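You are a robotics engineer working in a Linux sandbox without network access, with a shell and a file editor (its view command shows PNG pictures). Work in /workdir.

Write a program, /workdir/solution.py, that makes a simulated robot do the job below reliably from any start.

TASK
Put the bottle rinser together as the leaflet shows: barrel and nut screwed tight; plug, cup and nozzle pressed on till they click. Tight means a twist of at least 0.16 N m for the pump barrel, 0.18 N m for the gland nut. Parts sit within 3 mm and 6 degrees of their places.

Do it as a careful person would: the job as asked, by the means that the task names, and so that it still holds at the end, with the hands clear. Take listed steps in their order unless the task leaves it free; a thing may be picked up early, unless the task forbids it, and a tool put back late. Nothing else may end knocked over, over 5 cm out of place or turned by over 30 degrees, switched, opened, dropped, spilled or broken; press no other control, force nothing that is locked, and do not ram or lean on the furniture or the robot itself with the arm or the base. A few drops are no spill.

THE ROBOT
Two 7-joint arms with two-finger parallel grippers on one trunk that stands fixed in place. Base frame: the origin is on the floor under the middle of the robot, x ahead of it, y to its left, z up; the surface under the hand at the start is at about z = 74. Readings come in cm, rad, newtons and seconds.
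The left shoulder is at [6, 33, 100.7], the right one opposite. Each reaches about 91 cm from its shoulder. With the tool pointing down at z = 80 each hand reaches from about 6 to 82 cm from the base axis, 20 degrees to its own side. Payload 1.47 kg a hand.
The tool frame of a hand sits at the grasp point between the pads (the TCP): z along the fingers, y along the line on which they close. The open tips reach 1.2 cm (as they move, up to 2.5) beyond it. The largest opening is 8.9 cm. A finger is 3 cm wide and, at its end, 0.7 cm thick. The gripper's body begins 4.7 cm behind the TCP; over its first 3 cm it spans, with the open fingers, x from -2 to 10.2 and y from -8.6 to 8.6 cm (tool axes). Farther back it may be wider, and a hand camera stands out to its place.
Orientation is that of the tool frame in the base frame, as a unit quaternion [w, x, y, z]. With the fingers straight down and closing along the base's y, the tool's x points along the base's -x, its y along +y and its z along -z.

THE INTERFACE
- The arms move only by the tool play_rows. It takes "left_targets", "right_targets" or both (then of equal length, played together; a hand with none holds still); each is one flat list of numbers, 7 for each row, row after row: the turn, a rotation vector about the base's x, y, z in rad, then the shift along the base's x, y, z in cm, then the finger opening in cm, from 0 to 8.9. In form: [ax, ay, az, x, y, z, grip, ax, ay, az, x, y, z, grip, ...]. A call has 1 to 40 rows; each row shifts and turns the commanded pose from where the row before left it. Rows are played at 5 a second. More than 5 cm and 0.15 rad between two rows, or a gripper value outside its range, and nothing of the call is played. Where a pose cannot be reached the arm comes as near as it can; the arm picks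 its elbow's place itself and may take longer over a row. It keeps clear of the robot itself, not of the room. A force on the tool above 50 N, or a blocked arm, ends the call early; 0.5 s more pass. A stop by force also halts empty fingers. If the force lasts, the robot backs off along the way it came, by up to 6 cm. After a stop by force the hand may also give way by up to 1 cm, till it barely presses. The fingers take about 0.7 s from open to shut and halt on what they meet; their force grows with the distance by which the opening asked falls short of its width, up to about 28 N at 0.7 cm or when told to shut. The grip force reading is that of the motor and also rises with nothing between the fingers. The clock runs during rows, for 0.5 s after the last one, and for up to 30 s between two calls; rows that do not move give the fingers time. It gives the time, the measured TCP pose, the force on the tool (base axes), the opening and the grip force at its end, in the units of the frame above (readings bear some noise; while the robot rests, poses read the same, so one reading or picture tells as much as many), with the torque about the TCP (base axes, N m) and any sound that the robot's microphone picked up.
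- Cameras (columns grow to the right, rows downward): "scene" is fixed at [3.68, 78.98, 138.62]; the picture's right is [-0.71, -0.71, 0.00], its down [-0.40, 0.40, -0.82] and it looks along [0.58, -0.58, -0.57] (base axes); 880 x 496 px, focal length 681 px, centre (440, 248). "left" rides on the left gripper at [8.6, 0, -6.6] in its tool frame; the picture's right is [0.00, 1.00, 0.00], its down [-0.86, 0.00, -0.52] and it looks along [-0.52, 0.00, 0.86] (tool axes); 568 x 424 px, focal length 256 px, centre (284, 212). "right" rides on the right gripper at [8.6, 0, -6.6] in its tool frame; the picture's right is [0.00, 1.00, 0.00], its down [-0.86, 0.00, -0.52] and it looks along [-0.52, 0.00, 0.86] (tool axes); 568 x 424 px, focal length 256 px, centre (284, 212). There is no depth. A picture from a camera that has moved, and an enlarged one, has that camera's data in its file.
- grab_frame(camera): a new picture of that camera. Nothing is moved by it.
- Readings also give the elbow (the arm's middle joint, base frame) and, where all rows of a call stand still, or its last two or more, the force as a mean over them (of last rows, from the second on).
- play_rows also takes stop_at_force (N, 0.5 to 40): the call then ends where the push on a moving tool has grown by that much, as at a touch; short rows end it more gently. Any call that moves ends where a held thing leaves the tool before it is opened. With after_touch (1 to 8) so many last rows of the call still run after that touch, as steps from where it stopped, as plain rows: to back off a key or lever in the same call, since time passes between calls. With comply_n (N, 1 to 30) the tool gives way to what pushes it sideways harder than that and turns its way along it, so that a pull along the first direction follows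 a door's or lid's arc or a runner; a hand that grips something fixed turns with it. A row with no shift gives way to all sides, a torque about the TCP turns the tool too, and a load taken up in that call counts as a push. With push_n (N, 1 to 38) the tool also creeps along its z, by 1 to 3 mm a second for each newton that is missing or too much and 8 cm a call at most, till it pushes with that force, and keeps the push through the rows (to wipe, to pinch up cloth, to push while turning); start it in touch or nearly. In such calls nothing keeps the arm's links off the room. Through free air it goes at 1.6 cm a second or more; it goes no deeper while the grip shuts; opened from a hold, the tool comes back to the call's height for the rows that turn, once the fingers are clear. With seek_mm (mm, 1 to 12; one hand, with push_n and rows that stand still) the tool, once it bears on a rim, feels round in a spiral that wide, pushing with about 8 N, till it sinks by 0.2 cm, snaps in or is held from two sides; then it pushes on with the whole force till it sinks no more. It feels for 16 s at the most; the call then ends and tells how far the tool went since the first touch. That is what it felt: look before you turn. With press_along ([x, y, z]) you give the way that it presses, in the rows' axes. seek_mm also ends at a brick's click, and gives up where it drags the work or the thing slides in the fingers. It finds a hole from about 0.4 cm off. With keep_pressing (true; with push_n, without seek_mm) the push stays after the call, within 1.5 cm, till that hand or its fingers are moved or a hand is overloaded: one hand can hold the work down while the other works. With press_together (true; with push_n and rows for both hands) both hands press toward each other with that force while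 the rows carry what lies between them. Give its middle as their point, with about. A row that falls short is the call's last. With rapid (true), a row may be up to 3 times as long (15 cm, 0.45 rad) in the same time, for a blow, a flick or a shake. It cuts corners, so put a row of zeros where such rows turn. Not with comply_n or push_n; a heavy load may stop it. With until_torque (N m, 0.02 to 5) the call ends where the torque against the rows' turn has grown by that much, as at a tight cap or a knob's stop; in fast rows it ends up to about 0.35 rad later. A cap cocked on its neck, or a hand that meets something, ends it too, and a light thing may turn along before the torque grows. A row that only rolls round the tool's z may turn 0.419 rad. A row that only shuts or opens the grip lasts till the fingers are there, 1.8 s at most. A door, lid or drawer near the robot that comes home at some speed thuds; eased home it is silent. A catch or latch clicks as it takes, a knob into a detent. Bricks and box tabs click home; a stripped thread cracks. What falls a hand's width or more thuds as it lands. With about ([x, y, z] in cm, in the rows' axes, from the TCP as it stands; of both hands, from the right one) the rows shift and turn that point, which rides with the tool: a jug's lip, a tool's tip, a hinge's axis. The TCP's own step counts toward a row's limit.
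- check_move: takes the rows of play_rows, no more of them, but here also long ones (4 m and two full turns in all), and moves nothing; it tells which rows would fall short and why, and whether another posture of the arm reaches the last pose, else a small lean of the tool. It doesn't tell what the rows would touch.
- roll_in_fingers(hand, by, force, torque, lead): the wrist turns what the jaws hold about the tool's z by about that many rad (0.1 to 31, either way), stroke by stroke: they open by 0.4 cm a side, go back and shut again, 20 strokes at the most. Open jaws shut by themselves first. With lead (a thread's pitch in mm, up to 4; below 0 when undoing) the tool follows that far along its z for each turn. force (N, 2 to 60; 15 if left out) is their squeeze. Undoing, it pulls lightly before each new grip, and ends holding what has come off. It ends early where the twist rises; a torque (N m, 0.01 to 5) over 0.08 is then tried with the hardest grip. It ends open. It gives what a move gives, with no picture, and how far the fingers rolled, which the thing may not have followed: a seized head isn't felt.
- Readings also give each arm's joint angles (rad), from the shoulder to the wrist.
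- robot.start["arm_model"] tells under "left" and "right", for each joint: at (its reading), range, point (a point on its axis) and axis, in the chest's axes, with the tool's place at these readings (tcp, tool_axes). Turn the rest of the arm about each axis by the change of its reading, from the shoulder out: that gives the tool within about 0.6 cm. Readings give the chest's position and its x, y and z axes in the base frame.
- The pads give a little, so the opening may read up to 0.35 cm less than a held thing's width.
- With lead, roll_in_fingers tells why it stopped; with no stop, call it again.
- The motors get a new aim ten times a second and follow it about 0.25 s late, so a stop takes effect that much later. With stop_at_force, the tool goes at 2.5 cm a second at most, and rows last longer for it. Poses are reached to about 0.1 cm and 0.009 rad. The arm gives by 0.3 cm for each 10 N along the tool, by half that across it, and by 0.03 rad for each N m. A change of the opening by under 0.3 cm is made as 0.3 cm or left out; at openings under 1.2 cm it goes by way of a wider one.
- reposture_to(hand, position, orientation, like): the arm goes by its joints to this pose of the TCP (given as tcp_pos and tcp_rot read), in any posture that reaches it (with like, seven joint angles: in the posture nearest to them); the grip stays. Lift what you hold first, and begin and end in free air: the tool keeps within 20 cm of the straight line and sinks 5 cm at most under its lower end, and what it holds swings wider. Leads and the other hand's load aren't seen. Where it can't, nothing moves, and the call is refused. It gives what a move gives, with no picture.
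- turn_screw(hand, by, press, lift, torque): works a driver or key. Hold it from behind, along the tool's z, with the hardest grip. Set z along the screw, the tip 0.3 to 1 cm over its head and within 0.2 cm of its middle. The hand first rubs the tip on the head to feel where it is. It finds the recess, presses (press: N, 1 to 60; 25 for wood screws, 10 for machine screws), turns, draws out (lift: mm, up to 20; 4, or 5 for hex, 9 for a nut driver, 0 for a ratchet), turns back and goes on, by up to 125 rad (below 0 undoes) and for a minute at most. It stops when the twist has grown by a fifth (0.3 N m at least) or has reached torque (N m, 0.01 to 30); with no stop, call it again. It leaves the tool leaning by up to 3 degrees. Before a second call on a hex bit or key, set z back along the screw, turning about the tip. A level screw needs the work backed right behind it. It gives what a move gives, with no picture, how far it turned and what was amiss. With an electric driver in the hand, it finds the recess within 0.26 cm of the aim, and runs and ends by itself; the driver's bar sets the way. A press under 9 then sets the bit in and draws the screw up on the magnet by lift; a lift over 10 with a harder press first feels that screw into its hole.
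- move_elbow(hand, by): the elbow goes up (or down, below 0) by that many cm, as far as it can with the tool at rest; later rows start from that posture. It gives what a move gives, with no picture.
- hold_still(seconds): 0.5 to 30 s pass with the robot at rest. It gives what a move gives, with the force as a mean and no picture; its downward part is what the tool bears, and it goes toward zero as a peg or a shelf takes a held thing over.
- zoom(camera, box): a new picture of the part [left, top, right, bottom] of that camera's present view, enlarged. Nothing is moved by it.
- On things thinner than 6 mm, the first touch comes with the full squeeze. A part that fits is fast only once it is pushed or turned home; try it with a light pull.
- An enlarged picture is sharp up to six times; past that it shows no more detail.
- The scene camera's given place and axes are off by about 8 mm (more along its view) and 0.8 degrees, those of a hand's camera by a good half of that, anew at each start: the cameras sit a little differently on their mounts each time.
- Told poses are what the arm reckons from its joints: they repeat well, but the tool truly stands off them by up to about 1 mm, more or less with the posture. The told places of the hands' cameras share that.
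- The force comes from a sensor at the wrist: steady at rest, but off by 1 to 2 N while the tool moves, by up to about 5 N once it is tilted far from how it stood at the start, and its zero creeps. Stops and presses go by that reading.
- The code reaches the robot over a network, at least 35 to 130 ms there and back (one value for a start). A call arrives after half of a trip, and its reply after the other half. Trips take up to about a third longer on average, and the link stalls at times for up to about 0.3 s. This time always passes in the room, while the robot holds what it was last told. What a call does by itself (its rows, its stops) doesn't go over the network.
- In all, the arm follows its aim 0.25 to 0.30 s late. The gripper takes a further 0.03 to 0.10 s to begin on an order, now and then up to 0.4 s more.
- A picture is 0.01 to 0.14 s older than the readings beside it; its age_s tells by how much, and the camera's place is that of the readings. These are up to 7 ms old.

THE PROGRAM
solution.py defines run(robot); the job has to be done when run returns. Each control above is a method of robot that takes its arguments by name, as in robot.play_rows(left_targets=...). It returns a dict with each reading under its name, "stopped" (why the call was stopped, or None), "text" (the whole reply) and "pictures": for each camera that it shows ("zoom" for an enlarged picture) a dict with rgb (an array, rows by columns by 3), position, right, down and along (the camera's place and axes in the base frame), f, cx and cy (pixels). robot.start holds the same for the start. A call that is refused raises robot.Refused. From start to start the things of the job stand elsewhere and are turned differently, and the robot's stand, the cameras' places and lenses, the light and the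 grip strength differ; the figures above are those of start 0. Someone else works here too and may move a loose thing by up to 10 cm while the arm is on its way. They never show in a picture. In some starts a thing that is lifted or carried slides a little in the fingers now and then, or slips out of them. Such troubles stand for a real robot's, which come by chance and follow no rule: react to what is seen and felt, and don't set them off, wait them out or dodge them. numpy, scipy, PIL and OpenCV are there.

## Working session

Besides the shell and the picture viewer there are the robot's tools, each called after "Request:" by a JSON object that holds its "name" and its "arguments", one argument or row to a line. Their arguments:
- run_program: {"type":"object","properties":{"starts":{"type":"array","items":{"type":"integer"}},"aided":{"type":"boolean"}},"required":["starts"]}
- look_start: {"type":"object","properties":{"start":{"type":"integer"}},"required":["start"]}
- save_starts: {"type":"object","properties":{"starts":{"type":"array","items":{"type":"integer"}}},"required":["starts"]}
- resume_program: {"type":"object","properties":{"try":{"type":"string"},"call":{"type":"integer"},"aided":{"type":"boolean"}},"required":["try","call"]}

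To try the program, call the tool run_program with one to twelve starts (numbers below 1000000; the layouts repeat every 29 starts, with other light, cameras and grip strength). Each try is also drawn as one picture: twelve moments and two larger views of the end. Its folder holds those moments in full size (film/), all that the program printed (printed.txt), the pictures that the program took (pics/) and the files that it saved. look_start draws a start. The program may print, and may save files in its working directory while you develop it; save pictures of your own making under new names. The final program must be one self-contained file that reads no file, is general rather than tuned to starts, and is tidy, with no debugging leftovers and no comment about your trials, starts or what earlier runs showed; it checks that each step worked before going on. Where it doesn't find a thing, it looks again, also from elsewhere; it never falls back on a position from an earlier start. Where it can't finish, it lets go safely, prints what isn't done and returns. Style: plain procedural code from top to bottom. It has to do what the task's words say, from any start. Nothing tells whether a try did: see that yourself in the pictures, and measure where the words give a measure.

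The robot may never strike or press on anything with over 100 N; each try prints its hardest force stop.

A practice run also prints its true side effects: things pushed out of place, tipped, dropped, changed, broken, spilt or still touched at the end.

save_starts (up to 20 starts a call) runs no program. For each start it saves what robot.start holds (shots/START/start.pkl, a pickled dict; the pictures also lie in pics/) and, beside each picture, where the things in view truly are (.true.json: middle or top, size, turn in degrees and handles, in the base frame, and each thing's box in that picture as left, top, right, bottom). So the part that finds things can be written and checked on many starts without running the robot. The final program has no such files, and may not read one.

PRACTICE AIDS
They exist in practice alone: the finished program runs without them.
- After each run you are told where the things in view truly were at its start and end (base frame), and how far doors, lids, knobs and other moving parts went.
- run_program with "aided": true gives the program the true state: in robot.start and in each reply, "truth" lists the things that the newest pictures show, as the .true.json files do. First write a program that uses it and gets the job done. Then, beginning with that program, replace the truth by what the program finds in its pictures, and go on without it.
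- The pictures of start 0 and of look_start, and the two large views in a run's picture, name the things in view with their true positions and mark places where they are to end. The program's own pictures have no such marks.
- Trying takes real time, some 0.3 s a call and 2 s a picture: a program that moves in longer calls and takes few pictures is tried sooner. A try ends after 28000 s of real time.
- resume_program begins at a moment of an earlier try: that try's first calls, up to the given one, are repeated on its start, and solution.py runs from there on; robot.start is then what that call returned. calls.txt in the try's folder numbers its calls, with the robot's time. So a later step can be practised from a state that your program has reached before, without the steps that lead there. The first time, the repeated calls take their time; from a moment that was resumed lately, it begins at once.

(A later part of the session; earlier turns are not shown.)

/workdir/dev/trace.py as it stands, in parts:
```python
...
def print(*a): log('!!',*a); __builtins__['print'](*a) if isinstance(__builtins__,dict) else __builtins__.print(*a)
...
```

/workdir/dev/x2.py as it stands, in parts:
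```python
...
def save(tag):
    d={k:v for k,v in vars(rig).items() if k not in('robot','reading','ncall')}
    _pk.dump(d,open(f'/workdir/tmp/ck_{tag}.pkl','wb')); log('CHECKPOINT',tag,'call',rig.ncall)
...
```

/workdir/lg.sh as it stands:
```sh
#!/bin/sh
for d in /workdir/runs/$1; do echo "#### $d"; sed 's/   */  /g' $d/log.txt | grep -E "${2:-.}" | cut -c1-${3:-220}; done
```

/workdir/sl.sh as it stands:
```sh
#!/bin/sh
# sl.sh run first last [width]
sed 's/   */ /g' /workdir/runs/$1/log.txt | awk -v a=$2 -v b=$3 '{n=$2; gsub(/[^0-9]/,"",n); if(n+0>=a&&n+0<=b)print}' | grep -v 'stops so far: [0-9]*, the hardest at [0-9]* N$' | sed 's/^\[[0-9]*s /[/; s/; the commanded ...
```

```bash
cd /workdir && ./lg.sh '037_start*' '!!|CRASH|END|tighten|fell|shift|posture|False' 200 | uniq | cut -c1-200
```

```text
#### /workdir/runs/037_start1
[2s #1]  reposture_to left {} [27.97 41.98 99.99] 
[4s #2]  reposture_to right {} [27.92 -41.99 100.02] 
[66s #47]  posture right [0.7 -1.2 -0.6 2.6 -0.6 1.7 -1.4] planned [-0.4 -0.9 -0.0 2.6 0.0 1.4 -2.1] off [-0.00 -0.00 0.00 0.12 -0.07 0.18]
[165s #101]  posture left [1.6 -1.0 -0.9 2.8 -1.0 1.0 -2.2] planned [0.8 -0.6 -0.0 2.9 -0.1 0.6 -2.8] off [0.00 -0.00 -0.00 0.03 0.08 -0.11]
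[172s #104]  posture left [0.7 -1.3 -0.7 2.6 -0.6 1.7 -1.4] planned [-0.4 -0.9 0.0 2.6 0.0 1.4 -2.1] off [-0.00 0.00 -0.00 -0.10 0.10 -0.12]
[191s #114]  posture right [2.5 0.5 -1.5 2.2 0.5 0.7 0.1] planned [1.0 0.0 -0.0 2.3 -0.3 0.6 0.7] off [0.00 0.01 -0.00 0.07 -0.14 0.14]
[196s #117]  posture right [2.1 0.7 -1.5 1.8 0.7 1.3 1.1] planned [0.8 0.1 -0.0 1.9 0.0 1.1 1.6] off [0.00 0.00 -0.00 0.07 -0.15 0.14]
[201s #120]  posture right [2.7 1.0 -1.9 2.6 1.5 1.0 2.0] planned [1.0 -0.3 -0.0 2.7 0.2 0.2 2.9] off [0.00 0.00 0.00 0.05 -0.17 0.11]
[217s #125]  reposture_to right {} [28.03 -41.99 100.03] 
[225s #126]  posture right [-1.0 -1.0 1.5 1.9 1.0 1.4 1.2] planned [0.9 0.2 -0.0 2.0 0.0 1.0 1.9] off [0.00 0.00 0.00 0.01 -0.02 -0.14]
[230s #129]  posture right [-1.1 -0.9 1.7 1.8 0.9 1.3 -0.2] planned [0.9 0.3 -0.0 1.8 0.0 1.0 0.4] off [0.00 -0.00 -0.00 0.05 0.06 -0.05]
[296s #179]  posture left [0.8 -1.3 -0.7 2.6 -0.7 1.7 -1.3] planned [-0.4 -0.9 0.0 2.6 0.0 1.4 -2.1] off [-0.00 -0.00 -0.00 -0.07 0.01 0.03]
[348s #222]  posture right [0.3 0.0 0.7 2.3 -0.0 0.9 -0.5] planned [0.9 0.0 -0.0 2.2 0.0 0.9 -0.5] off [-0.01 -0.00 0.00 -0.23 -0.30 -0.57]
[353s #226]  posture right [0.4 0.1 0.6 2.2 -0.1 0.9 1.1] planned [1.0 0.1 -0.0 2.2 0.0 0.9 1.1] off [0.00 0.00 -0.00 -0.18 -0.16 -0.45]
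[359s #230]  posture right [0.4 -1.0 -0.5 2.6 -0.4 1.5 -1.6] planned [-0.4 -0.9 -0.0 2.6 0.0 1.4 -2.1] off [0.00 -0.00 0.00 -0.23 -0.19 -0.40]
[417s #271]  reposture_to left {} [27.95 42.03 100.00] 
[424s #272]  posture left [-0.8 -1.0 1.3 2.4 1.0 1.3 0.9] planned [0.7 -0.2 0.0 2.5 0.0 0.8 1.7] off [-0.00 -0.00 0.00 0.05 -0.02 0.12]
[428s #276]  posture left [-0.7 -0.7 1.3 2.4 0.8 1.1 -0.5] planned [0.7 -0.2 0.0 2.5 0.0 0.9 0.1] off [0.00 0.01 0.00 0.00 -0.01 0.03]
[436s #280]  posture left [-2.0 -1.0 2.2 1.0 0.6 1.2 -2.4] planned [0.6 0.8 -0.0 1.1 -0.2 1.1 -2.1] off [0.00 0.01 -0.00 -0.03 -0.03 0.12]
[445s #283]  posture left [-2.3 -1.3 1.7 0.6 1.4 1.5 -0.5] planned [0.5 1.0 0.0 0.7 0.1 1.2 -0.2] off [0.00 0.00 -0.00 0.04 -0.09 -0.03]
[455s #287]  posture left [-1.9 -1.2 1.9 1.3 1.4 1.0 -0.5] planned [0.5 0.8 -0.0 1.4 -0.0 0.6 0.1] off [0.00 0.00 0.00 0.08 -0.07 0.02]
[495s #312]  posture left [-1.2 -0.9 1.1 2.5 0.8 1.3 -0.6] planned [0.1 -0.3 0.0 2.5 0.0 0.9 0.1] off [0.00 0.00 -0.00 -0.03 -0.02 -0.01]
[499s #315]  posture left [-1.0 -0.9 1.2 2.7 0.9 1.1 -0.7] planned [0.2 -0.4 0.0 2.7 0.0 0.8 -0.0] off [-0.00 -0.00 -0.00 -0.03 -0.02 -0.02]
[515s #327]  posture left [-0.7 -0.8 1.3 2.4 0.8 1.1 -1.3] planned [0.7 -0.2 0.0 2.5 0.0 0.8 -0.6] off [0.00 0.00 0.00 0.05 0.06 -0.05]
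[544s #346]  posture left [-0.9 -1.2 1.2 2.4 1.1 1.6 1.1] planned [0.7 -0.2 0.0 2.5 0.0 0.9 2.0] off [-0.00 -0.00 -0.00 -0.01 -0.03 0.04]
[682s #423]  tighten 0.29 [0.00 0.16 0.08 0.14 0.24 0.24 0.29 -0.01] z [0.0 -0.1 -0.1 -0.1 -0.1 -0.1 -0.1 -0.1]
[688s #427]  posture left [-2.2 -1.3 1.8 0.7 1.2 1.7 1.5] planned [0.5 1.0 0.0 0.8 0.0 1.4 1.8] off [-0.00 0.01 -0.01 -0.11 0.07 -0.63]
[695s #430]  posture left [-1.9 -1.3 1.6 1.1 1.4 1.4 -0.2] planned [0.6 0.8 -0.0 1.2 -0.1 0.9 0.4] off [0.01 -0.00 -0.01 -0.09 -0.00 -0.49]
[703s #434]  posture left [-2.2 -1.5 1.6 0.7 1.4 1.6 -0.5] planned [0.6 1.1 0.0 0.8 0.0 1.2 -0.2] off [0.00 -0.00 -0.01 -0.06 0.09 -0.30]
[719s #443]  posture left [-0.6 -0.7 1.2 2.4 0.8 1.2 -0.9] planned [0.7 -0.2 -0.0 2.5 -0.0 0.9 -0.3] off [0.00 0.01 -0.00 0.08 0.10 -0.15]
[747s #464]  posture right [0.6 0.4 -0.2 1.7 0.1 1.1 -1.2] planned [0.4 0.4 -0.0 1.7 0.0 1.1 -1.2] off [-0.00 0.00 -0.00 -0.13 -0.15 -0.41]
[1136s #734]  tighten 0.21 [0.00 0.13 0.18 0.20 0.21 0.22 0.25 0.24 0.26 0.24 0.29 0.08] z [0.0 -0.0 -0.0 -0.0 -0.0 -0.1 -0.1 -0.1 -0.2 -0.2 -0.3 -0.3]
[1152s #748]  tighten 0.24 [0.00 0.28 0.04] z [0.0 -0.2 -0.2]
[1158s #752]  posture right [0.4 -1.1 -0.5 2.6 -0.5 1.5 -1.6] planned [-0.4 -0.9 -0.0 2.6 0.0 1.4 -2.1] off [0.00 -0.00 -0.01 -0.20 -0.11 -0.61]
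[1227s #795]  posture right [0.4 0.8 -0.3 1.1 0.2 1.3 -1.8] planned [0.2 0.8 -0.0 1.1 0.0 1.3 -1.7] off [0.00 0.00 -0.00 -0.17 -0.07 -0.56]
[1232s #798]  posture right [0.6 0.7 -0.6 1.4 0.5 0.9 -0.4] planned [0.2 0.6 0.0 1.4 0.1 0.9 -0.2] off [0.00 -0.00 -0.00 -0.10 -0.02 -0.40]
[1286s #840]  posture right [1.3 0.2 -0.3 1.9 0.1 1.1 -0.3] planned [1.0 0.1 -0.0 1.9 0.0 1.1 -0.2] off [-0.01 0.00 0.00 -0.12 -0.14 -0.38]
[1319s #868] !! the nozzle is not seen between the fingers
[1332s #873]  fell nozzle [39.97 -19.97 76.53] t0.5 loose
[1401s #929]  posture right [0.9 -1.4 -0.7 2.6 -0.7 1.8 -1.2] planned [-0.4 -0.9 -0.0 2.6 0.0 1.4 -2.1] off [0.01 0.00 -0.00 -0.13 -0.02 -0.01]
[1401s #929] !! The rinser is together.
[1401s #929] END cpu 47
#### /workdir/runs/037_start10
[2s #1]  reposture_to left {} [27.98 42.01 100.00] 
[5s #2]  reposture_to right {} [27.98 -41.99 99.95] 
[62s #46]  posture right [0.7 -1.2 -0.7 2.6 -0.6 1.7 -1.4] planned [-0.4 -0.9 -0.0 2.6 0.0 1.4 -2.1] off [0.01 0.00 -0.00 0.01 -0.11 -0.01]
[315s #219]  posture right [1.2 0.2 -0.3 2.1 0.1 0.9 -1.2] planned [0.9 0.2 -0.0 2.1 0.0 0.9 -1.1] off [-0.00 -0.00 -0.00 -0.18 -0.12 -0.42]
[320s #223]  posture right [1.3 0.2 -0.4 2.1 0.1 0.9 0.4] planned [0.9 0.2 -0.0 2.1 0.0 0.9 0.4] off [-0.00 0.00 0.00 -0.19 -0.09 -0.37]
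[325s #227]  posture right [0.8 -1.3 -0.7 2.6 -0.7 1.8 -1.3] planned [-0.4 -0.9 -0.0 2.6 0.0 1.4 -2.1] off [-0.00 -0.01 0.00 -0.19 -0.16 -0.32]
[334s #233]  shift seal [53.19 26.52 75.00] t0.0
[349s #245]  shifted seal [53.21 31.01 75.00] t0.0
[404s #290]  posture left [0.9 -1.4 -0.7 2.6 -0.7 1.8 -1.2] planned [-0.4 -0.9 0.0 2.6 0.0 1.4 -2.1] off [-0.00 -0.01 -0.01 -0.20 -0.06 -0.07]
[418s #294]  posture right [0.6 1.1 -1.0 0.9 1.1 1.4 1.9] planned [0.2 0.9 0.0 1.0 0.2 1.2 2.1] off [0.00 0.00 -0.00 0.05 0.13 -0.25]
[426s #297]  posture right [0.9 1.0 -0.8 1.3 0.9 0.7 -0.4] planned [0.3 0.8 -0.0 1.4 -0.0 0.5 0.1] off [-0.01 0.00 -0.00 0.06 0.06 -0.22]
[475s #334] !! the barrel is not seen between the fingers
[479s #338]  fell barrel [37.02 -19.99 76.47] t0.1 loose
[663s #450]  tighten 0.27 [0.00 0.25 0.27 -0.00] z [0.0 -0.0 -0.0 -0.0]
[668s #454]  posture right [0.2 0.4 -0.2 1.8 0.1 1.0 -1.2] planned [0.0 0.4 -0.0 1.8 0.0 1.0 -1.2] off [0.00 -0.00 -0.01 -0.03 -0.02 -0.58]
[1084s #761]  tighten 0.25 [0.00 0.17 0.17 0.24 0.25 0.24 0.23 0.25 0.27 0.02] z [0.0 -0.0 -0.0 -0.0 -0.0 -0.1 -0.1 -0.2 -0.2 -0.2]
[1093s #766]  posture left [2.5 -0.9 -1.9 1.4 -0.9 1.4 -1.2] planned [0.1 0.6 0.0 1.4 -0.0 1.1 -1.7] off [-0.00 -0.00 0.00 -0.15 -0.04 -0.03]
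[1099s #769]  posture left [2.7 -1.0 -2.1 1.1 -0.8 1.4 0.2] planned [0.0 0.8 0.0 1.1 -0.0 1.3 -0.2] off [0.00 0.00 -0.00 -0.15 0.02 -0.06]
[1168s #818]  posture left [0.8 -1.3 -0.7 2.6 -0.7 1.8 -1.3] planned [-0.4 -0.9 0.0 2.6 0.0 1.4 -2.1] off [-0.00 -0.01 0.00 -0.18 0.10 0.01]
[1293s #918]  posture right [0.3 -0.1 0.5 2.1 0.0 1.1 1.4] planned [0.8 -0.1 -0.0 2.1 0.0 1.1 1.4] off [0.01 0.01 0.00 -0.16 -0.14 -0.53]
[1298s #922]  posture right [0.4 -0.1 0.4 2.1 0.0 1.1 -0.2] planned [0.8 -0.1 -0.0 2.1 0.0 1.1 -0.2] off [-0.00 0.00 -0.00 -0.13 -0.12 -0.39]
[1303s #926]  posture right [0.2 -1.0 -0.4 2.6 -0.4 1.5 -1.7] planned [-0.4 -0.9 -0.0 2.6 0.0 1.4 -2.1] off [-0.00 -0.00 0.00 -0.12 -0.19 -0.37]
[1303s #926] !! The rinser is together.
[1303s #926] END cpu 48
#### /workdir/runs/037_start11
[3s #1]  reposture_to left {} [28.01 42.01 99.97] 
[6s #2]  reposture_to right {} [28.00 -41.94 100.01] 
[123s #71] !! the left hand was stopped: stopped in row 4 (left hand): the held thing left the tool; the commanded pose is now the measured one
[124s #72]  fell bowl [70.87 19.14 76.50] t0.0 loose
[422s #293]  posture left [-0.6 0.9 0.9 1.8 0.2 0.6 -1.6] planned [0.1 0.6 0.1 1.8 1.0 0.9 -2.1] off [-0.00 -0.00 -0.00 -0.05 -0.05 0.05]
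[627s #419]  tighten 0.27 [0.00 0.22 0.25 0.27 -0.00] z [0.0 0.0 0.0 0.0 0.0]
[636s #423]  posture left [0.4 -1.1 -0.5 2.6 -0.5 1.5 -1.6] planned [-0.4 -0.9 0.0 2.6 0.0 1.4 -2.1] off [-0.00 0.00 -0.01 -0.01 -0.03 -0.58]
[704s #472] !! the right hand was stopped: stopped in row 4 (right hand): the held thing left the tool; the commanded pose is now the measured one
[705s #473]  fell spring [63.59 -9.82 77.47] t0.0 loose
[772s #523] !! it found no way there; nothing moved
[845s #575]  posture right [1.0 0.8 -0.8 1.4 0.7 1.0 -0.3] planned [0.4 0.6 -0.0 1.4 -0.0 0.9 0.1] off [0.00 0.00 0.00 0.12 -0.05 -0.01]
[1083s #743]  tighten 0.26 [0.00 0.18 0.17 0.14 0.22 0.24 0.24 0.24 0.26 0.24 0.24 -0.01] z [0.0 -0.0 -0.0 -0.1 -0.1 -0.1 -0.1 -0.2 -0.2 -0.2 -0.3 -0.3]
[1343s #926]  posture right [1.0 -1.5 -0.7 2.5 -0.8 1.9 -1.1] planned [-0.4 -0.9 -0.0 2.6 -0.0 1.4 -2.1] off [0.00 0.00 0.00 0.00 -0.07 0.01]
[1346s #927]  reposture_to right {} [28.01 -41.94 99.99] 
[1346s #927] !! The rinser is together.
[1346s #927] END cpu 48
#### /workdir/runs/037_start12
[2s #1]  reposture_to left {} [27.92 42.02 99.96] 
[5s #2]  reposture_to right {} [27.97 -41.99 100.01] 
[162s #100]  posture left [1.5 -0.9 -0.8 2.9 -0.9 1.0 -2.3] planned [0.8 -0.7 -0.0 2.9 -0.1 0.7 -2.8] off [-0.00 0.00 -0.00 -0.01 -0.01 -0.04]
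[169s #103]  posture left [0.6 -1.2 -0.6 2.6 -0.6 1.6 -1.4] planned [-0.4 -0.9 0.0 2.6 -0.0 1.4 -2.1] off [-0.00 0.00 -0.00 0.05 -0.07 0.03]
[197s #117]  reposture_to right {} [27.94 -42.00 99.99] 
[204s #118]  posture right [-1.1 -0.9 1.5 1.8 0.9 1.5 1.0] planned [0.8 0.1 -0.0 1.9 -0.0 1.1 1.6] off [0.00 0.01 -0.00 0.26 0.16 -0.12]
[209s #121]  posture right [-0.4 -1.1 1.3 2.6 1.5 1.0 2.1] planned [1.0 -0.3 -0.0 2.8 0.2 0.2 2.9] off [-0.00 0.00 0.00 -0.04 0.01 -0.07]
[214s #124]  posture right [-1.0 -0.9 1.6 2.0 0.9 1.3 1.3] planned [0.9 0.1 -0.0 2.0 -0.0 1.0 1.9] off [0.00 0.00 -0.00 0.07 -0.03 0.01]
[219s #127]  posture right [-1.2 -0.7 1.9 1.8 0.7 1.2 -0.1] planned [0.9 0.3 -0.0 1.8 -0.0 1.0 0.4] off [-0.00 0.00 0.00 0.06 -0.04 -0.02]
[240s #137]  posture left [1.4 -0.5 -1.9 2.3 -0.5 0.6 -0.8] planned [-0.5 0.2 0.0 2.3 0.4 0.6 -1.4] off [0.00 -0.00 0.00 0.07 -0.04 0.13]
[254s #148] !! the left hand was stopped: stopped in row 14 (left hand): the held thing left the tool; the commanded pose is now the measured one
[256s #149]  fell strainer [37.75 16.90 83.70] t7.9 loose
[332s #211] !! the plug is no longer where it was
[410s #267]  posture right [-0.5 0.8 1.2 1.7 -0.7 1.3 -0.4] planned [0.4 0.4 -0.0 1.7 -0.0 1.0 -0.8] off [-0.00 0.00 0.00 0.06 -0.04 0.08]
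[414s #270]  posture right [-0.5 0.7 1.0 1.9 -0.7 1.0 0.5] planned [0.4 0.4 -0.0 2.0 -0.0 0.8 0.0] off [0.00 -0.00 -0.00 -0.04 -0.01 0.00]
[463s #309]  posture right [0.0 -0.9 -0.3 2.6 -0.3 1.4 -1.9] planned [-0.4 -0.9 0.0 2.6 -0.0 1.4 -2.1] off [0.00 -0.01 -0.00 -0.22 -0.14 -0.48]
[529s #358]  posture right [0.3 0.8 0.1 0.9 0.0 1.1 -0.7] planned [0.4 0.9 0.0 0.9 0.2 1.2 -0.7] off [-0.00 -0.01 -0.00 -0.10 -0.16 -0.47]
[744s #495]  tighten 0.30 [0.00 0.24 0.26 0.27 0.30 -0.01] z [0.0 0.0 0.0 -0.0 -0.0 -0.0]
[1208s #826]  tighten 0.26 [0.00 0.19 0.21 0.20 0.24 0.23 0.26 0.25 0.28 0.02] z [0.0 -0.0 -0.1 -0.1 -0.1 -0.1 -0.2 -0.3 -0.3 -0.3]
[1354s #930]  posture right [0.7 0.2 0.2 1.8 -0.0 1.2 -0.7] planned [0.9 0.1 -0.0 1.8 -0.0 1.2 -0.7] off [-0.01 0.00 0.00 -0.12 -0.16 -0.36]
[1432s #997] !! The rinser is together.
[1432s #997] END cpu 63
#### /workdir/runs/037_start3
[2s #1]  reposture_to left {} [27.94 42.02 99.94] 
[4s #2]  reposture_to right {} [28.03 -42.02 99.98] 
[66s #46]  posture right [0.7 -1.3 -0.7 2.6 -0.6 1.7 -1.4] planned [-0.4 -0.9 0.0 2.6 0.0 1.4 -2.1] off [0.00 -0.00 0.00 -0.02 -0.18 0.09]
[125s #74] !! the left hand was stopped: stopped in row 3 (left hand): the held thing left the tool; the commanded pose is now the measured one
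[126s #75]  fell bowl [64.73 12.34 83.04] t0.0 loose
[241s #147]  posture right [0.7 -1.2 -0.7 2.6 -0.6 1.7 -1.4] planned [-0.4 -0.9 0.0 2.6 0.0 1.4 -2.1] off [0.01 -0.01 0.00 0.01 -0.04 0.06]
[308s #200] !! the plug is no longer where it was
[338s #216] !! the fingers can't get at the plug
[351s #225] !! the fingers can't get at the plug
[363s #234] !! the fingers can't get at the plug
[375s #243] !! the fingers can't get at the plug
[387s #252] !! the fingers can't get at the plug
[399s #261] !! the fingers can't get at the plug
[411s #270] !! the fingers can't get at the plug
[423s #279] !! the fingers can't get at the plug
[435s #288] !! the fingers can't get at the plug
[443s #292] !! Not fitted: plug, seal, barrel, ball, spring, plunger, bush, nut, grid, cup, nozzle
[443s #292] END cpu 35
#### /workdir/runs/037_start4
[2s #1]  reposture_to left {} [27.93 42.00 100.00] 
[5s #2]  reposture_to right {} [27.96 -42.01 99.99] 
[64s #46]  posture right [0.9 -1.4 -0.7 2.5 -0.7 1.8 -1.2] planned [-0.4 -0.9 -0.0 2.6 -0.0 1.4 -2.1] off [0.01 -0.00 0.00 -0.09 0.04 0.08]
[182s #107]  posture right [0.6 -1.2 -0.6 2.6 -0.6 1.6 -1.4] planned [-0.4 -0.9 -0.0 2.6 -0.0 1.4 -2.1] off [0.01 0.00 -0.00 -0.08 0.07 0.12]
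[339s #228]  posture right [1.4 -0.1 -0.6 2.4 -0.1 0.8 -0.6] planned [0.8 -0.1 -0.0 2.4 0.0 0.9 -0.7] off [-0.00 0.00 -0.00 -0.20 -0.03 -0.41]
[350s #236]  posture right [1.0 -1.4 -0.7 2.5 -0.8 1.9 -1.2] planned [-0.4 -0.9 -0.0 2.6 -0.0 1.4 -2.1] off [-0.00 -0.00 -0.00 -0.17 -0.03 -0.17]
[352s #237]  reposture_to right {} [27.96 -41.94 99.98] 
[375s #254] !! the seal is not seen between the fingers
[455s #309]  posture left [0.7 -1.2 -0.6 2.6 -0.6 1.7 -1.4] planned [-0.4 -0.9 0.0 2.6 0.0 1.4 -2.1] off [0.00 0.00 0.00 0.03 0.04 -0.12]
[523s #353] !! the barrel is not seen between the fingers
[529s #357]  fell barrel [37.02 -19.96 76.55] t0.1 loose
[596s #403] !! the barrel is no longer where it was
[650s #449]  enter barrel (0, 0) False [0.24 0.46 3.39] t7.5 F [0.1 -0.6 0.6]
[666s #465]  enter barrel (-0.12, 0) False [-0.04 -0.10 3.26] t0.4 F [0.2 0.0 0.6]
[686s #485]  enter barrel (0.12, 0) False [0.02 0.11 3.28] t0.4 F [0.1 0.1 0.6]
[706s #505]  enter barrel (0, 0.12) False [0.12 -0.01 3.26] t0.3 F [0.3 -0.1 0.5]
[722s #521]  enter barrel (0, -0.12) False [-0.12 0.04 3.25] t0.2 F [0.1 -0.1 0.5]
[736s #535]  enter barrel (-0.22, 0) False [-0.10 -0.20 3.22] t0.2 F [0.2 -0.1 0.6]
[747s #547]  enter barrel (0.22, 0) False [0.16 0.22 3.19] t0.2 F [0.0 0.1 0.2]
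[747s #547] !! the barrel won't go in
[950s #670]  tighten 0.26 [0.00 0.21 0.23 0.26 0.28 0.02] z [0.0 0.0 0.0 0.0 0.0 0.0]
[956s #674]  posture right [0.0 0.1 0.2 2.1 -0.0 0.9 -1.0] planned [0.2 0.1 -0.0 2.1 0.0 0.9 -1.0] off [0.00 -0.00 -0.01 -0.06 0.02 -0.62]
[960s #677]  posture right [0.0 0.1 0.1 2.1 -0.0 0.9 0.5] planned [0.1 0.1 -0.0 2.1 0.0 1.0 0.4] off [0.00 0.00 -0.01 -0.06 -0.11 -0.48]
[964s #681]  posture right [0.0 0.2 0.1 2.3 -0.0 0.6 -0.1] planned [0.2 0.2 -0.0 2.3 0.0 0.6 -0.1] off [-0.00 -0.00 -0.01 -0.17 0.01 -0.38]
[1336s #947]  tighten 0.27 [0.00 0.16 0.19 0.20 0.23 0.30 0.02] z [0.0 -0.0 -0.0 -0.0 -0.0 -0.0 -0.0]
[1350s #955]  posture left [0.5 1.0 -1.0 1.1 0.8 1.4 -0.6] planned [0.1 0.8 0.0 1.1 -0.0 1.3 -0.3] off [-0.00 -0.00 0.00 0.04 -0.14 -0.01]
[1355s #958]  posture left [1.0 1.1 -1.0 1.6 0.2 0.9 -1.6] planned [0.3 0.7 -0.0 1.5 -0.7 1.1 -1.1] off [0.00 0.00 0.00 0.02 -0.03 0.02]
[1404s #991]  posture left [1.0 -1.4 -0.7 2.5 -0.7 1.9 -1.2] planned [-0.4 -0.9 0.0 2.6 0.0 1.4 -2.1] off [-0.00 0.00 -0.00 -0.03 0.05 -0.03]
[1406s #992]  reposture_to left {} [27.97 42.02 100.01] 
[1538s #1096]  posture right [0.9 -0.1 -0.1 2.0 -0.0 1.2 0.6] planned [0.8 -0.1 -0.0 2.0 0.0 1.2 0.6] off [-0.00 0.01 -0.00 -0.16 -0.13 -0.42]
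[1580s #1132]  posture right [0.7 -1.2 -0.7 2.6 -0.6 1.7 -1.4] planned [-0.4 -0.9 -0.0 2.6 -0.0 1.4 -2.1] off [-0.00 0.01 0.00 -0.11 -0.05 -0.01]
[1580s #1132] !! The rinser is together.
[1580s #1132] END cpu 60
#### /workdir/runs/037_start5
[2s #1]  reposture_to left {} [27.97 41.98 100.00] 
[5s #2]  reposture_to right {} [27.94 -42.05 99.95] 
[265s #175]  posture left [0.7 -1.2 -0.7 2.6 -0.6 1.7 -1.4] planned [-0.4 -0.9 -0.0 2.6 0.0 1.4 -2.1] off [-0.01 0.00 -0.00 0.01 -0.04 -0.18]
[322s #224]  posture right [1.1 -0.2 -0.3 2.5 -0.1 0.8 -0.6] planned [0.8 -0.2 -0.0 2.5 -0.0 0.8 -0.7] off [-0.01 0.00 0.00 -0.06 -0.15 -0.39]
[332s #232]  posture right [0.8 -1.3 -0.7 2.6 -0.7 1.8 -1.3] planned [-0.4 -0.9 -0.0 2.6 -0.0 1.4 -2.1] off [-0.00 0.00 0.00 -0.10 -0.11 -0.29]
[340s #236]  posture left [0.9 0.7 -1.3 1.8 0.7 1.2 -0.2] planned [-0.2 0.3 0.0 1.9 0.0 1.0 0.2] off [-0.00 -0.00 0.00 -0.03 0.01 -0.13]
[352s #241]  reposture_to left {} [56.96 39.23 100.02] 
[614s #412]  tighten 0.04 [0.00 0.03 0.03 0.02 0.03 0.03 0.04 0.03 0.03 0.03 0.03 0.00] z [0.0 0.0 -0.0 -0.0 -0.0 -0.0 -0.0 -0.0 -0.0 -0.1 -0.1 -0.1]
[660s #456]  tighten 0.28 [0.00 0.12 0.16 0.18 0.20 0.22 0.23 0.26 0.28 -0.00] z [0.0 -0.0 -0.0 -0.0 -0.0 -0.0 -0.0 -0.0 -0.0 -0.0]
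[672s #462]  posture right [1.3 -0.9 -1.5 2.2 -0.9 1.2 -0.7] planned [-0.4 0.0 -0.0 2.3 -0.0 0.9 -1.4] off [0.00 0.01 -0.00 -0.04 -0.15 -0.28]
[686s #471]  posture right [1.3 -0.7 -1.6 2.1 -0.8 1.2 -0.1] planned [-0.5 0.1 -0.0 2.2 -0.0 0.9 -0.7] off [0.01 0.00 0.00 -0.01 -0.14 -0.24]
[691s #474]  posture right [0.8 -1.3 -0.7 2.6 -0.7 1.7 -1.3] planned [-0.4 -0.9 -0.0 2.6 -0.0 1.4 -2.1] off [0.00 0.00 -0.00 0.02 -0.09 -0.16]
[705s #493]  posture left [0.7 -1.2 -0.6 2.6 -0.6 1.7 -1.4] planned [-0.4 -0.9 -0.0 2.6 0.0 1.4 -2.1] off [-0.00 -0.00 0.00 -0.01 -0.02 -0.12]
[839s #591]  posture right [0.7 1.0 -0.9 0.8 0.6 1.4 0.7] planned [0.4 0.9 -0.0 0.8 -0.2 1.3 1.0] off [-0.00 0.00 0.00 0.01 -0.05 -0.01]
[984s #708]  enter nut (0, 0) False [-0.04 0.04 9.85] t0.2 F [-0.8 0.6 -0.2]
[1004s #724]  enter nut (-0.12, 0) False [-0.08 -0.09 9.86] t0.2 F [-0.4 0.6 -0.0]
[1022s #740]  enter nut (0.12, 0) False [0.08 0.13 9.87] t0.4 F [-0.7 0.7 -0.1]
[1043s #758]  enter nut (0, 0.12) False [0.10 -0.03 9.85] t0.1 F [-0.9 0.6 0.1]
[1065s #776]  enter nut (0, -0.12) False [-0.08 0.12 9.86] t0.1 F [-0.6 0.7 -0.0]
[1082s #790]  enter nut (-0.22, 0) False [-0.09 -0.18 9.90] t0.1 F [-0.8 0.5 0.4]
[1097s #802]  enter nut (0.22, 0) False [0.09 0.24 9.88] t0.3 F [-0.6 0.8 0.1]
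[1097s #802] !! the nut won't go in
[1344s #979]  tighten 0.04 [0.00 0.04 0.05 0.04 0.06 0.05 0.06 0.06 0.05 0.08 0.08 0.04] z [0.0 -0.0 -0.0 -0.0 -0.1 -0.0 -0.1 -0.1 -0.1 -0.1 -0.1 -0.1]
[1378s #1011]  tighten 0.21 [0.00 0.03 0.03 0.12 0.18 0.20 0.20 0.20 0.11 0.21 0.23 0.02] z [0.0 -0.0 -0.0 -0.1 -0.1 -0.1 -0.1 -0.1 -0.1 -0.2 -0.2 -0.2]
[1411s #1043]  tighten 0.27 [0.00 0.22 0.22 0.22 0.25 0.24 0.25 0.18 0.25 0.27 -0.01] z [0.0 -0.2 -0.2 -0.2 -0.2 -0.2 -0.3 -0.4 -0.4 -0.4 -0.4]
[1425s #1051]  posture left [0.3 1.0 -1.0 1.0 0.8 1.5 -0.5] planned [-0.1 0.8 0.0 1.0 0.0 1.3 -0.2] off [0.00 0.00 0.00 0.11 -0.07 -0.13]
[1431s #1054]  posture left [0.8 1.0 -1.0 1.8 0.2 0.6 -1.9] planned [0.1 0.6 -0.0 1.7 -0.9 0.8 -1.2] off [-0.00 0.00 -0.00 0.02 -0.10 -0.10]
[1486s #1093]  posture left [1.0 0.9 -0.8 1.2 0.6 1.1 -0.1] planned [0.5 0.7 -0.0 1.2 -0.1 1.0 0.3] off [0.00 0.00 -0.00 0.01 -0.10 -0.06]
[1492s #1096]  posture left [0.7 1.1 -0.9 0.7 0.7 1.6 1.5] planned [0.4 1.0 0.0 0.7 0.0 1.4 1.8] off [0.00 0.00 0.00 0.07 0.04 0.03]
[1551s #1141]  posture left [1.0 -1.5 -0.7 2.5 -0.8 1.9 -1.1] planned [-0.4 -0.9 -0.0 2.6 0.0 1.4 -2.1] off [-0.00 -0.01 -0.00 -0.02 0.13 -0.25]
[1553s #1142]  reposture_to left {} [27.99 42.01 99.99] 
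[1600s #1178]  enter nozzle (0, 0) False [-0.00 0.02 17.10] t0.1 F [-0.6 0.8 0.8]
[1638s #1216] !! the nozzle clicked but isn't seen in its seat
[1654s #1228] !! The rinser is together.
[1654s #1228] END cpu 62
#### /workdir/runs/037_start7
[3s #1]  reposture_to left {} [27.96 41.99 100.00] 
[6s #2]  reposture_to right {} [27.99 -42.00 100.04] 
[323s #223]  posture right [0.9 0.1 -0.2 2.2 0.0 0.9 -1.3] planned [0.7 0.1 0.0 2.2 0.0 0.9 -1.3] off [-0.00 0.01 -0.00 -0.19 -0.20 -0.48]
[327s #227]  posture right [1.0 0.1 -0.2 2.1 0.0 0.9 0.3] planned [0.7 0.1 0.0 2.1 0.0 0.9 0.3] off [0.01 0.01 -0.00 -0.24 -0.15 -0.39]
[332s #231]  posture right [0.7 -1.2 -0.7 2.6 -0.6 1.7 -1.4] planned [-0.4 -0.9 0.0 2.6 0.0 1.4 -2.1] off [0.00 0.00 -0.01 -0.11 -0.20 -0.36]
[464s #320] !! the barrel is not seen between the fingers
[470s #324]  fell barrel [40.04 19.88 76.47] t0.4 loose
[494s #340]  posture left [0.7 -1.2 -0.7 2.6 -0.6 1.7 -1.4] planned [-0.4 -0.9 -0.0 2.6 0.0 1.4 -2.1] off [0.00 -0.00 -0.00 -0.16 0.07 -0.14]
[716s #474]  tighten 0.27 [0.00 0.17 0.21 0.25 0.27 -0.00] z [0.0 -0.0 -0.0 -0.0 -0.0 -0.0]
[720s #478]  posture right [1.0 0.5 -0.5 1.6 0.2 1.1 -1.7] planned [0.6 0.5 0.0 1.6 0.0 1.1 -1.5] off [0.00 0.00 -0.00 -0.15 -0.13 -0.66]
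[724s #481]  posture right [1.0 0.8 -0.7 1.3 0.5 1.2 -0.3] planned [0.6 0.6 0.0 1.3 0.0 1.2 -0.0] off [0.00 -0.00 -0.00 -0.05 -0.07 -0.52]
[761s #514]  enter ball (0, 0) False [0.01 0.05 9.48] t0.1 F [-0.1 -0.3 0.6]
[774s #527]  enter ball (-0.12, 0) False [-0.07 -0.09 9.46] t0.2 F [-0.1 -0.2 0.6]
[785s #538]  enter ball (0.12, 0) False [0.05 0.11 9.46] t0.2 F [-0.4 -0.3 0.6]
[800s #553]  enter ball (0, 0.12) False [0.18 -0.06 9.45] t0.2 F [-0.1 0.1 0.8]
[874s #609]  posture right [0.4 1.1 -0.8 0.9 1.2 1.4 1.5] planned [0.1 0.9 0.0 0.9 0.4 1.2 1.7] off [-0.00 0.00 0.00 -0.12 -0.07 -0.08]
[879s #614] !! it found no way there; nothing moved
[1209s #837]  tighten 0.22 [0.00 0.14 0.15 0.16 0.18 0.21 0.18 0.21 0.20 0.21 0.23 0.00] z [0.0 0.0 -0.0 -0.0 -0.0 -0.0 -0.1 -0.1 -0.1 -0.2 -0.3 -0.3]
[1339s #928]  posture right [1.1 -0.0 -0.3 2.1 -0.0 1.1 -0.5] planned [0.8 -0.0 0.0 2.1 0.0 1.1 -0.5] off [-0.01 0.00 -0.00 -0.17 -0.10 -0.44]
[1409s #989] !! The rinser is together.
[1409s #989] END cpu 52
#### /workdir/runs/037_start8
[2s #1]  reposture_to left {} [27.94 42.05 99.95] 
[5s #2]  reposture_to right {} [27.97 -41.95 99.96] 
[321s #216]  posture left [0.4 0.1 0.4 2.2 -0.0 0.9 -1.0] planned [0.8 0.1 0.0 2.2 -0.0 0.9 -1.0] off [-0.00 0.01 0.00 -0.16 0.20 -0.54]
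[326s #220]  posture left [0.5 0.1 0.4 2.2 -0.0 0.9 0.6] planned [0.8 0.1 0.0 2.2 -0.0 0.9 0.6] off [0.00 0.00 0.01 -0.03 0.18 -0.41]
[332s #224]  posture left [-0.1 0.1 -0.2 2.2 0.0 0.9 0.6] planned [-0.3 0.1 0.0 2.2 -0.0 0.9 0.6] off [-0.00 0.00 -0.00 -0.07 0.16 -0.37]
[356s #242] !! the left hand was stopped: stopped in row 4 (left hand): the arm was blocked (arm near the robot's body); the commanded pose is now the measured one
[630s #415]  tighten 0.28 [0.00 0.13 0.15 0.18 0.20 0.22 0.23 0.28 -0.00] z [0.0 -0.1 -0.1 -0.1 -0.1 -0.1 -0.1 -0.1 -0.1]
[638s #419]  posture left [0.9 -1.3 -0.7 2.6 -0.7 1.8 -1.3] planned [-0.4 -0.9 0.0 2.6 -0.0 1.4 -2.1] off [-0.01 0.00 -0.00 0.00 -0.11 0.03]
[1092s #725]  tighten 0.27 [0.00 0.07 0.15 0.18 0.17 0.20 0.24 0.26 0.27 0.24 0.20 -0.04] z [0.0 -0.0 -0.1 -0.2 -0.2 -0.3 -0.3 -0.4 -0.4 -0.4 -0.5 -0.5]
[1097s #729]  posture right [0.7 -1.2 -0.7 2.6 -0.6 1.7 -1.4] planned [-0.4 -0.9 -0.0 2.6 0.0 1.4 -2.1] off [0.01 -0.01 0.00 0.01 -0.02 -0.04]
[1172s #777]  posture left [1.0 -1.5 -0.7 2.5 -0.8 1.9 -1.1] planned [-0.4 -0.9 0.0 2.6 -0.0 1.4 -2.1] off [-0.00 0.00 0.00 -0.08 0.24 0.08]
[1174s #778]  reposture_to left {} [28.01 42.02 99.97] 
[1240s #828]  posture right [1.5 -0.3 -0.7 2.3 -0.2 1.1 -0.4] planned [0.7 -0.2 -0.0 2.3 0.0 1.1 -0.6] off [-0.01 0.00 0.00 -0.20 -0.17 -0.47]
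[1244s #832]  posture right [1.2 -0.3 -0.5 2.3 -0.2 1.1 1.1] planned [0.7 -0.3 0.0 2.3 0.0 1.1 1.0] off [0.00 0.01 -0.00 -0.04 -0.14 -0.43]
[1316s #890]  posture right [0.7 -1.3 -0.7 2.6 -0.6 1.7 -1.3] planned [-0.4 -0.9 -0.0 2.6 0.0 1.4 -2.1] off [-0.00 0.00 0.00 0.02 0.04 -0.29]
[1316s #890] !! The rinser is together.
[1316s #890] END cpu 44
#### /workdir/runs/037_start9
[2s #1]  reposture_to left {} [27.96 42.03 99.98] 
[5s #2]  reposture_to right {} [27.98 -41.94 100.01] 
[361s #239] !! the seal is not seen between the fingers
[374s #245]  fell seal [40.16 -19.85 76.50] t0.2 loose
[447s #294] !! the left hand can't reach a pose
[461s #303] !! the left hand can't reach a pose
[473s #312] !! the left hand can't reach a pose
[485s #321] !! the left hand can't reach a pose
[497s #330] !! the left hand can't reach a pose
[509s #339] !! the left hand can't reach a pose
[524s #348] !! the left hand can't reach a pose
[535s #357] !! the left hand can't reach a pose
[546s #366] !! the left hand can't reach a pose
[558s #375] !! the left hand can't reach a pose
[567s #379] !! Not fitted: barrel, ball, spring, plunger, bush, nut, grid, cup, nozzle
[567s #379] END cpu 39
```

```bash
cd /workdir && sed -i "s/| grep -v 'stops so far/| grep -v ' posture ' | grep -v 'stops so far/" sl.sh && ./sl.sh 037_start10 294 345; ./sl.sh 037_start7 296 326; ./sl.sh 037_start1 845 880; ./sl.sh 037_start4 240 262; ./sl.sh 037_start9 215 246; python3 - <<'E'
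import glob
from PIL import Image
ims=[]
for r,a,b in (('037_start10',310,338),('037_start7',300,324),('037_start4',335,357),('037_start1',855,873),('037_start4',245,256),('037_start9',228,245)):
    for f in sorted(glob.glob(f'runs/{r}/dbg/*held*.jpg')):
        if a<=int(f.split('/')[-1][:4])<=b: ims.append(Image.open(f))
c=5; r=(len(ims)+4)//5; S=Image.new('RGB',(378*c,282*r))
for k,i in enumerate(ims): S.paste(i,(378*(k%c),282*(k//c)))
S.save('tmp/a.png'); print(len(ims))
E
```

```text
[#296] look barrel [77.01 -8.36 75.00] t0.0 err[0.01 0.04 0.05] tt0 scores [0.76 0.34 0.33]
[#296] take barrel right pitch 0.45 lean 26 roll -0 clear 0.60 [-1.63 0.00 4.92]
[#306] held barrel gap 3.32 26.9 moved [0.01 -0.01 0.01] 0.0deg agree [0.74 0.54 0.50 0.47 0.49 0.29 0.36]
[#311] held barrel gap 3.28 26.9 moved [-0.03 -0.03 -0.03] 0.0deg agree [0.59 0.61 0.47 0.41 0.38 0.38 0.28 0.42]
[#313]  right {'saf': 2.5} [36.85 -20.60 79.25]  4 touch
[#317] put down barrel [36.94 -20.05 74.00] t0.2 low 74.00
[#324] look barrel [36.02 -21.20 74.35] t12.0 err[-0.27 -0.51 0.32] tt0 scores [0.40 0.13 0.08]
[#324] take barrel right pitch -0.00 lean 12 roll 0 clear 0.60 [0.00 0.00 5.64]
[#334] held barrel gap 3.28 28.3 moved [0.00 0.00 0.00] 0.0deg agree [0.21 0.26 0.21 0.20 0.24 0.16 0.20 0.24]
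[#334] !! the barrel is not seen between the fingers
[#338] held barrel gap 3.28 28.2 moved [0.00 0.00 0.00] 0.0deg agree [0.22 0.22 0.19 0.22 0.21 0.18 0.25]
[#338] fell barrel [37.02 -19.99 76.47] t0.1 loose

[#297] held barrel gap 3.32 27.5 moved [-0.00 0.00 -0.00] 0.0deg agree [0.63 0.45 0.40 0.35 0.35 0.27 0.30]
[#299]  left {'saf': 2.5} [39.36 19.66 79.23]  6 touch
[#303] put down barrel [39.88 19.98 74.01] t0.3 low 74.00
[#310] look barrel [38.29 16.86 75.08] t31.9 err[-0.75 -1.26 0.56] tt0 scores [0.39 0.27 0.16]
[#310] take barrel left pitch -0.00 lean 32 roll 0 clear 0.60 [0.00 0.00 5.64]
[#320] held barrel gap 3.32 28.1 moved [0.00 0.00 0.00] 0.0deg agree [0.15 0.16 0.12 0.15 0.11 0.08 0.13 0.16]
[#320] !! the barrel is not seen between the fingers
[#324] held barrel gap 3.32 27.8 moved [0.00 0.00 0.00] 0.0deg agree [0.12 0.12 0.15 0.12 0.10 0.09 0.12 0.16]
[#324] fell barrel [40.04 19.88 76.47] t0.4 loose

[#847] inspect cup [0.10 0.01 12.44] t0.8 [0.80 0.77] true [0.0 0.0 12.5]
[#847] == press_on nozzle cpu 44
[#854] look nozzle [57.85 -2.15 75.00] t0.0 err[-0.05 0.05 -0.00] tt0 scores [0.82 0.23]
[#854] take nozzle right pitch -0.00 lean 0 roll 0 clear 0.60 [0.00 0.00 3.00]
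[#864] held nozzle gap 1.66 28.0 moved [-0.01 0.02 -0.01] -0.0deg agree [0.73 0.16 0.05 0.03 0.40 0.28]
[#868] held nozzle gap 1.66 27.9 moved [0.00 0.00 0.00] 0.0deg agree [0.19 0.04 0.04 0.20 0.22 0.11]
[#868] !! the nozzle is not seen between the fingers
[#873] held nozzle gap 1.66 27.6 moved [0.00 0.00 0.00] 0.0deg agree [0.06 0.04 0.04 0.04 0.15 0.31 0.07]
[#873] fell nozzle [39.97 -19.97 76.53] t0.5 loose

[#243] look seal [50.43 27.10 75.00] t0.0 err[0.03 -0.00 0.05] tt0 scores [0.75]
[#243] take seal left pitch 0.60 lean 34 roll 0 clear 0.60 [-1.43 -1.46 2.64]
[#254] held seal gap 0.6 27.0 moved [0.00 0.00 0.00] 0.0deg agree [0.16 0.12 0.11]
[#254] !! the seal is not seen between the fingers
[#260] held seal gap 0.6 27.5 moved [-0.03 0.00 -0.03] 0.0deg agree [0.29 0.17 0.12]
[#261]  left {'saf': 3} [40.69 18.69 77.64]  4 the held thing left the tool

[#221] inspect plug [-0.02 -0.01 0.94] t1.0 [0.52 0.52] true [-5.0 2.2 0.9]
[#221] == lay_in_seal seal cpu 25
[#227] look seal [48.76 39.98 74.82] t27.9 err[0.04 0.07 0.05] tt27 scores [0.77]
[#227] take seal right pitch 0.75 lean 43 roll 26 clear 0.35 [-1.55 -1.46 2.56]
[#239] held seal gap 0.59 25.7 moved [0.00 0.00 0.00] 0.0deg agree [0.18 0.17 0.12]
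[#239] !! the seal is not seen between the fingers
[#245] held seal gap 0.59 25.6 moved [0.00 0.00 0.00] 0.0deg agree [0.17 0.17 0.17]
[#245] fell seal [40.16 -19.85 76.50] t0.2 loose

13
```

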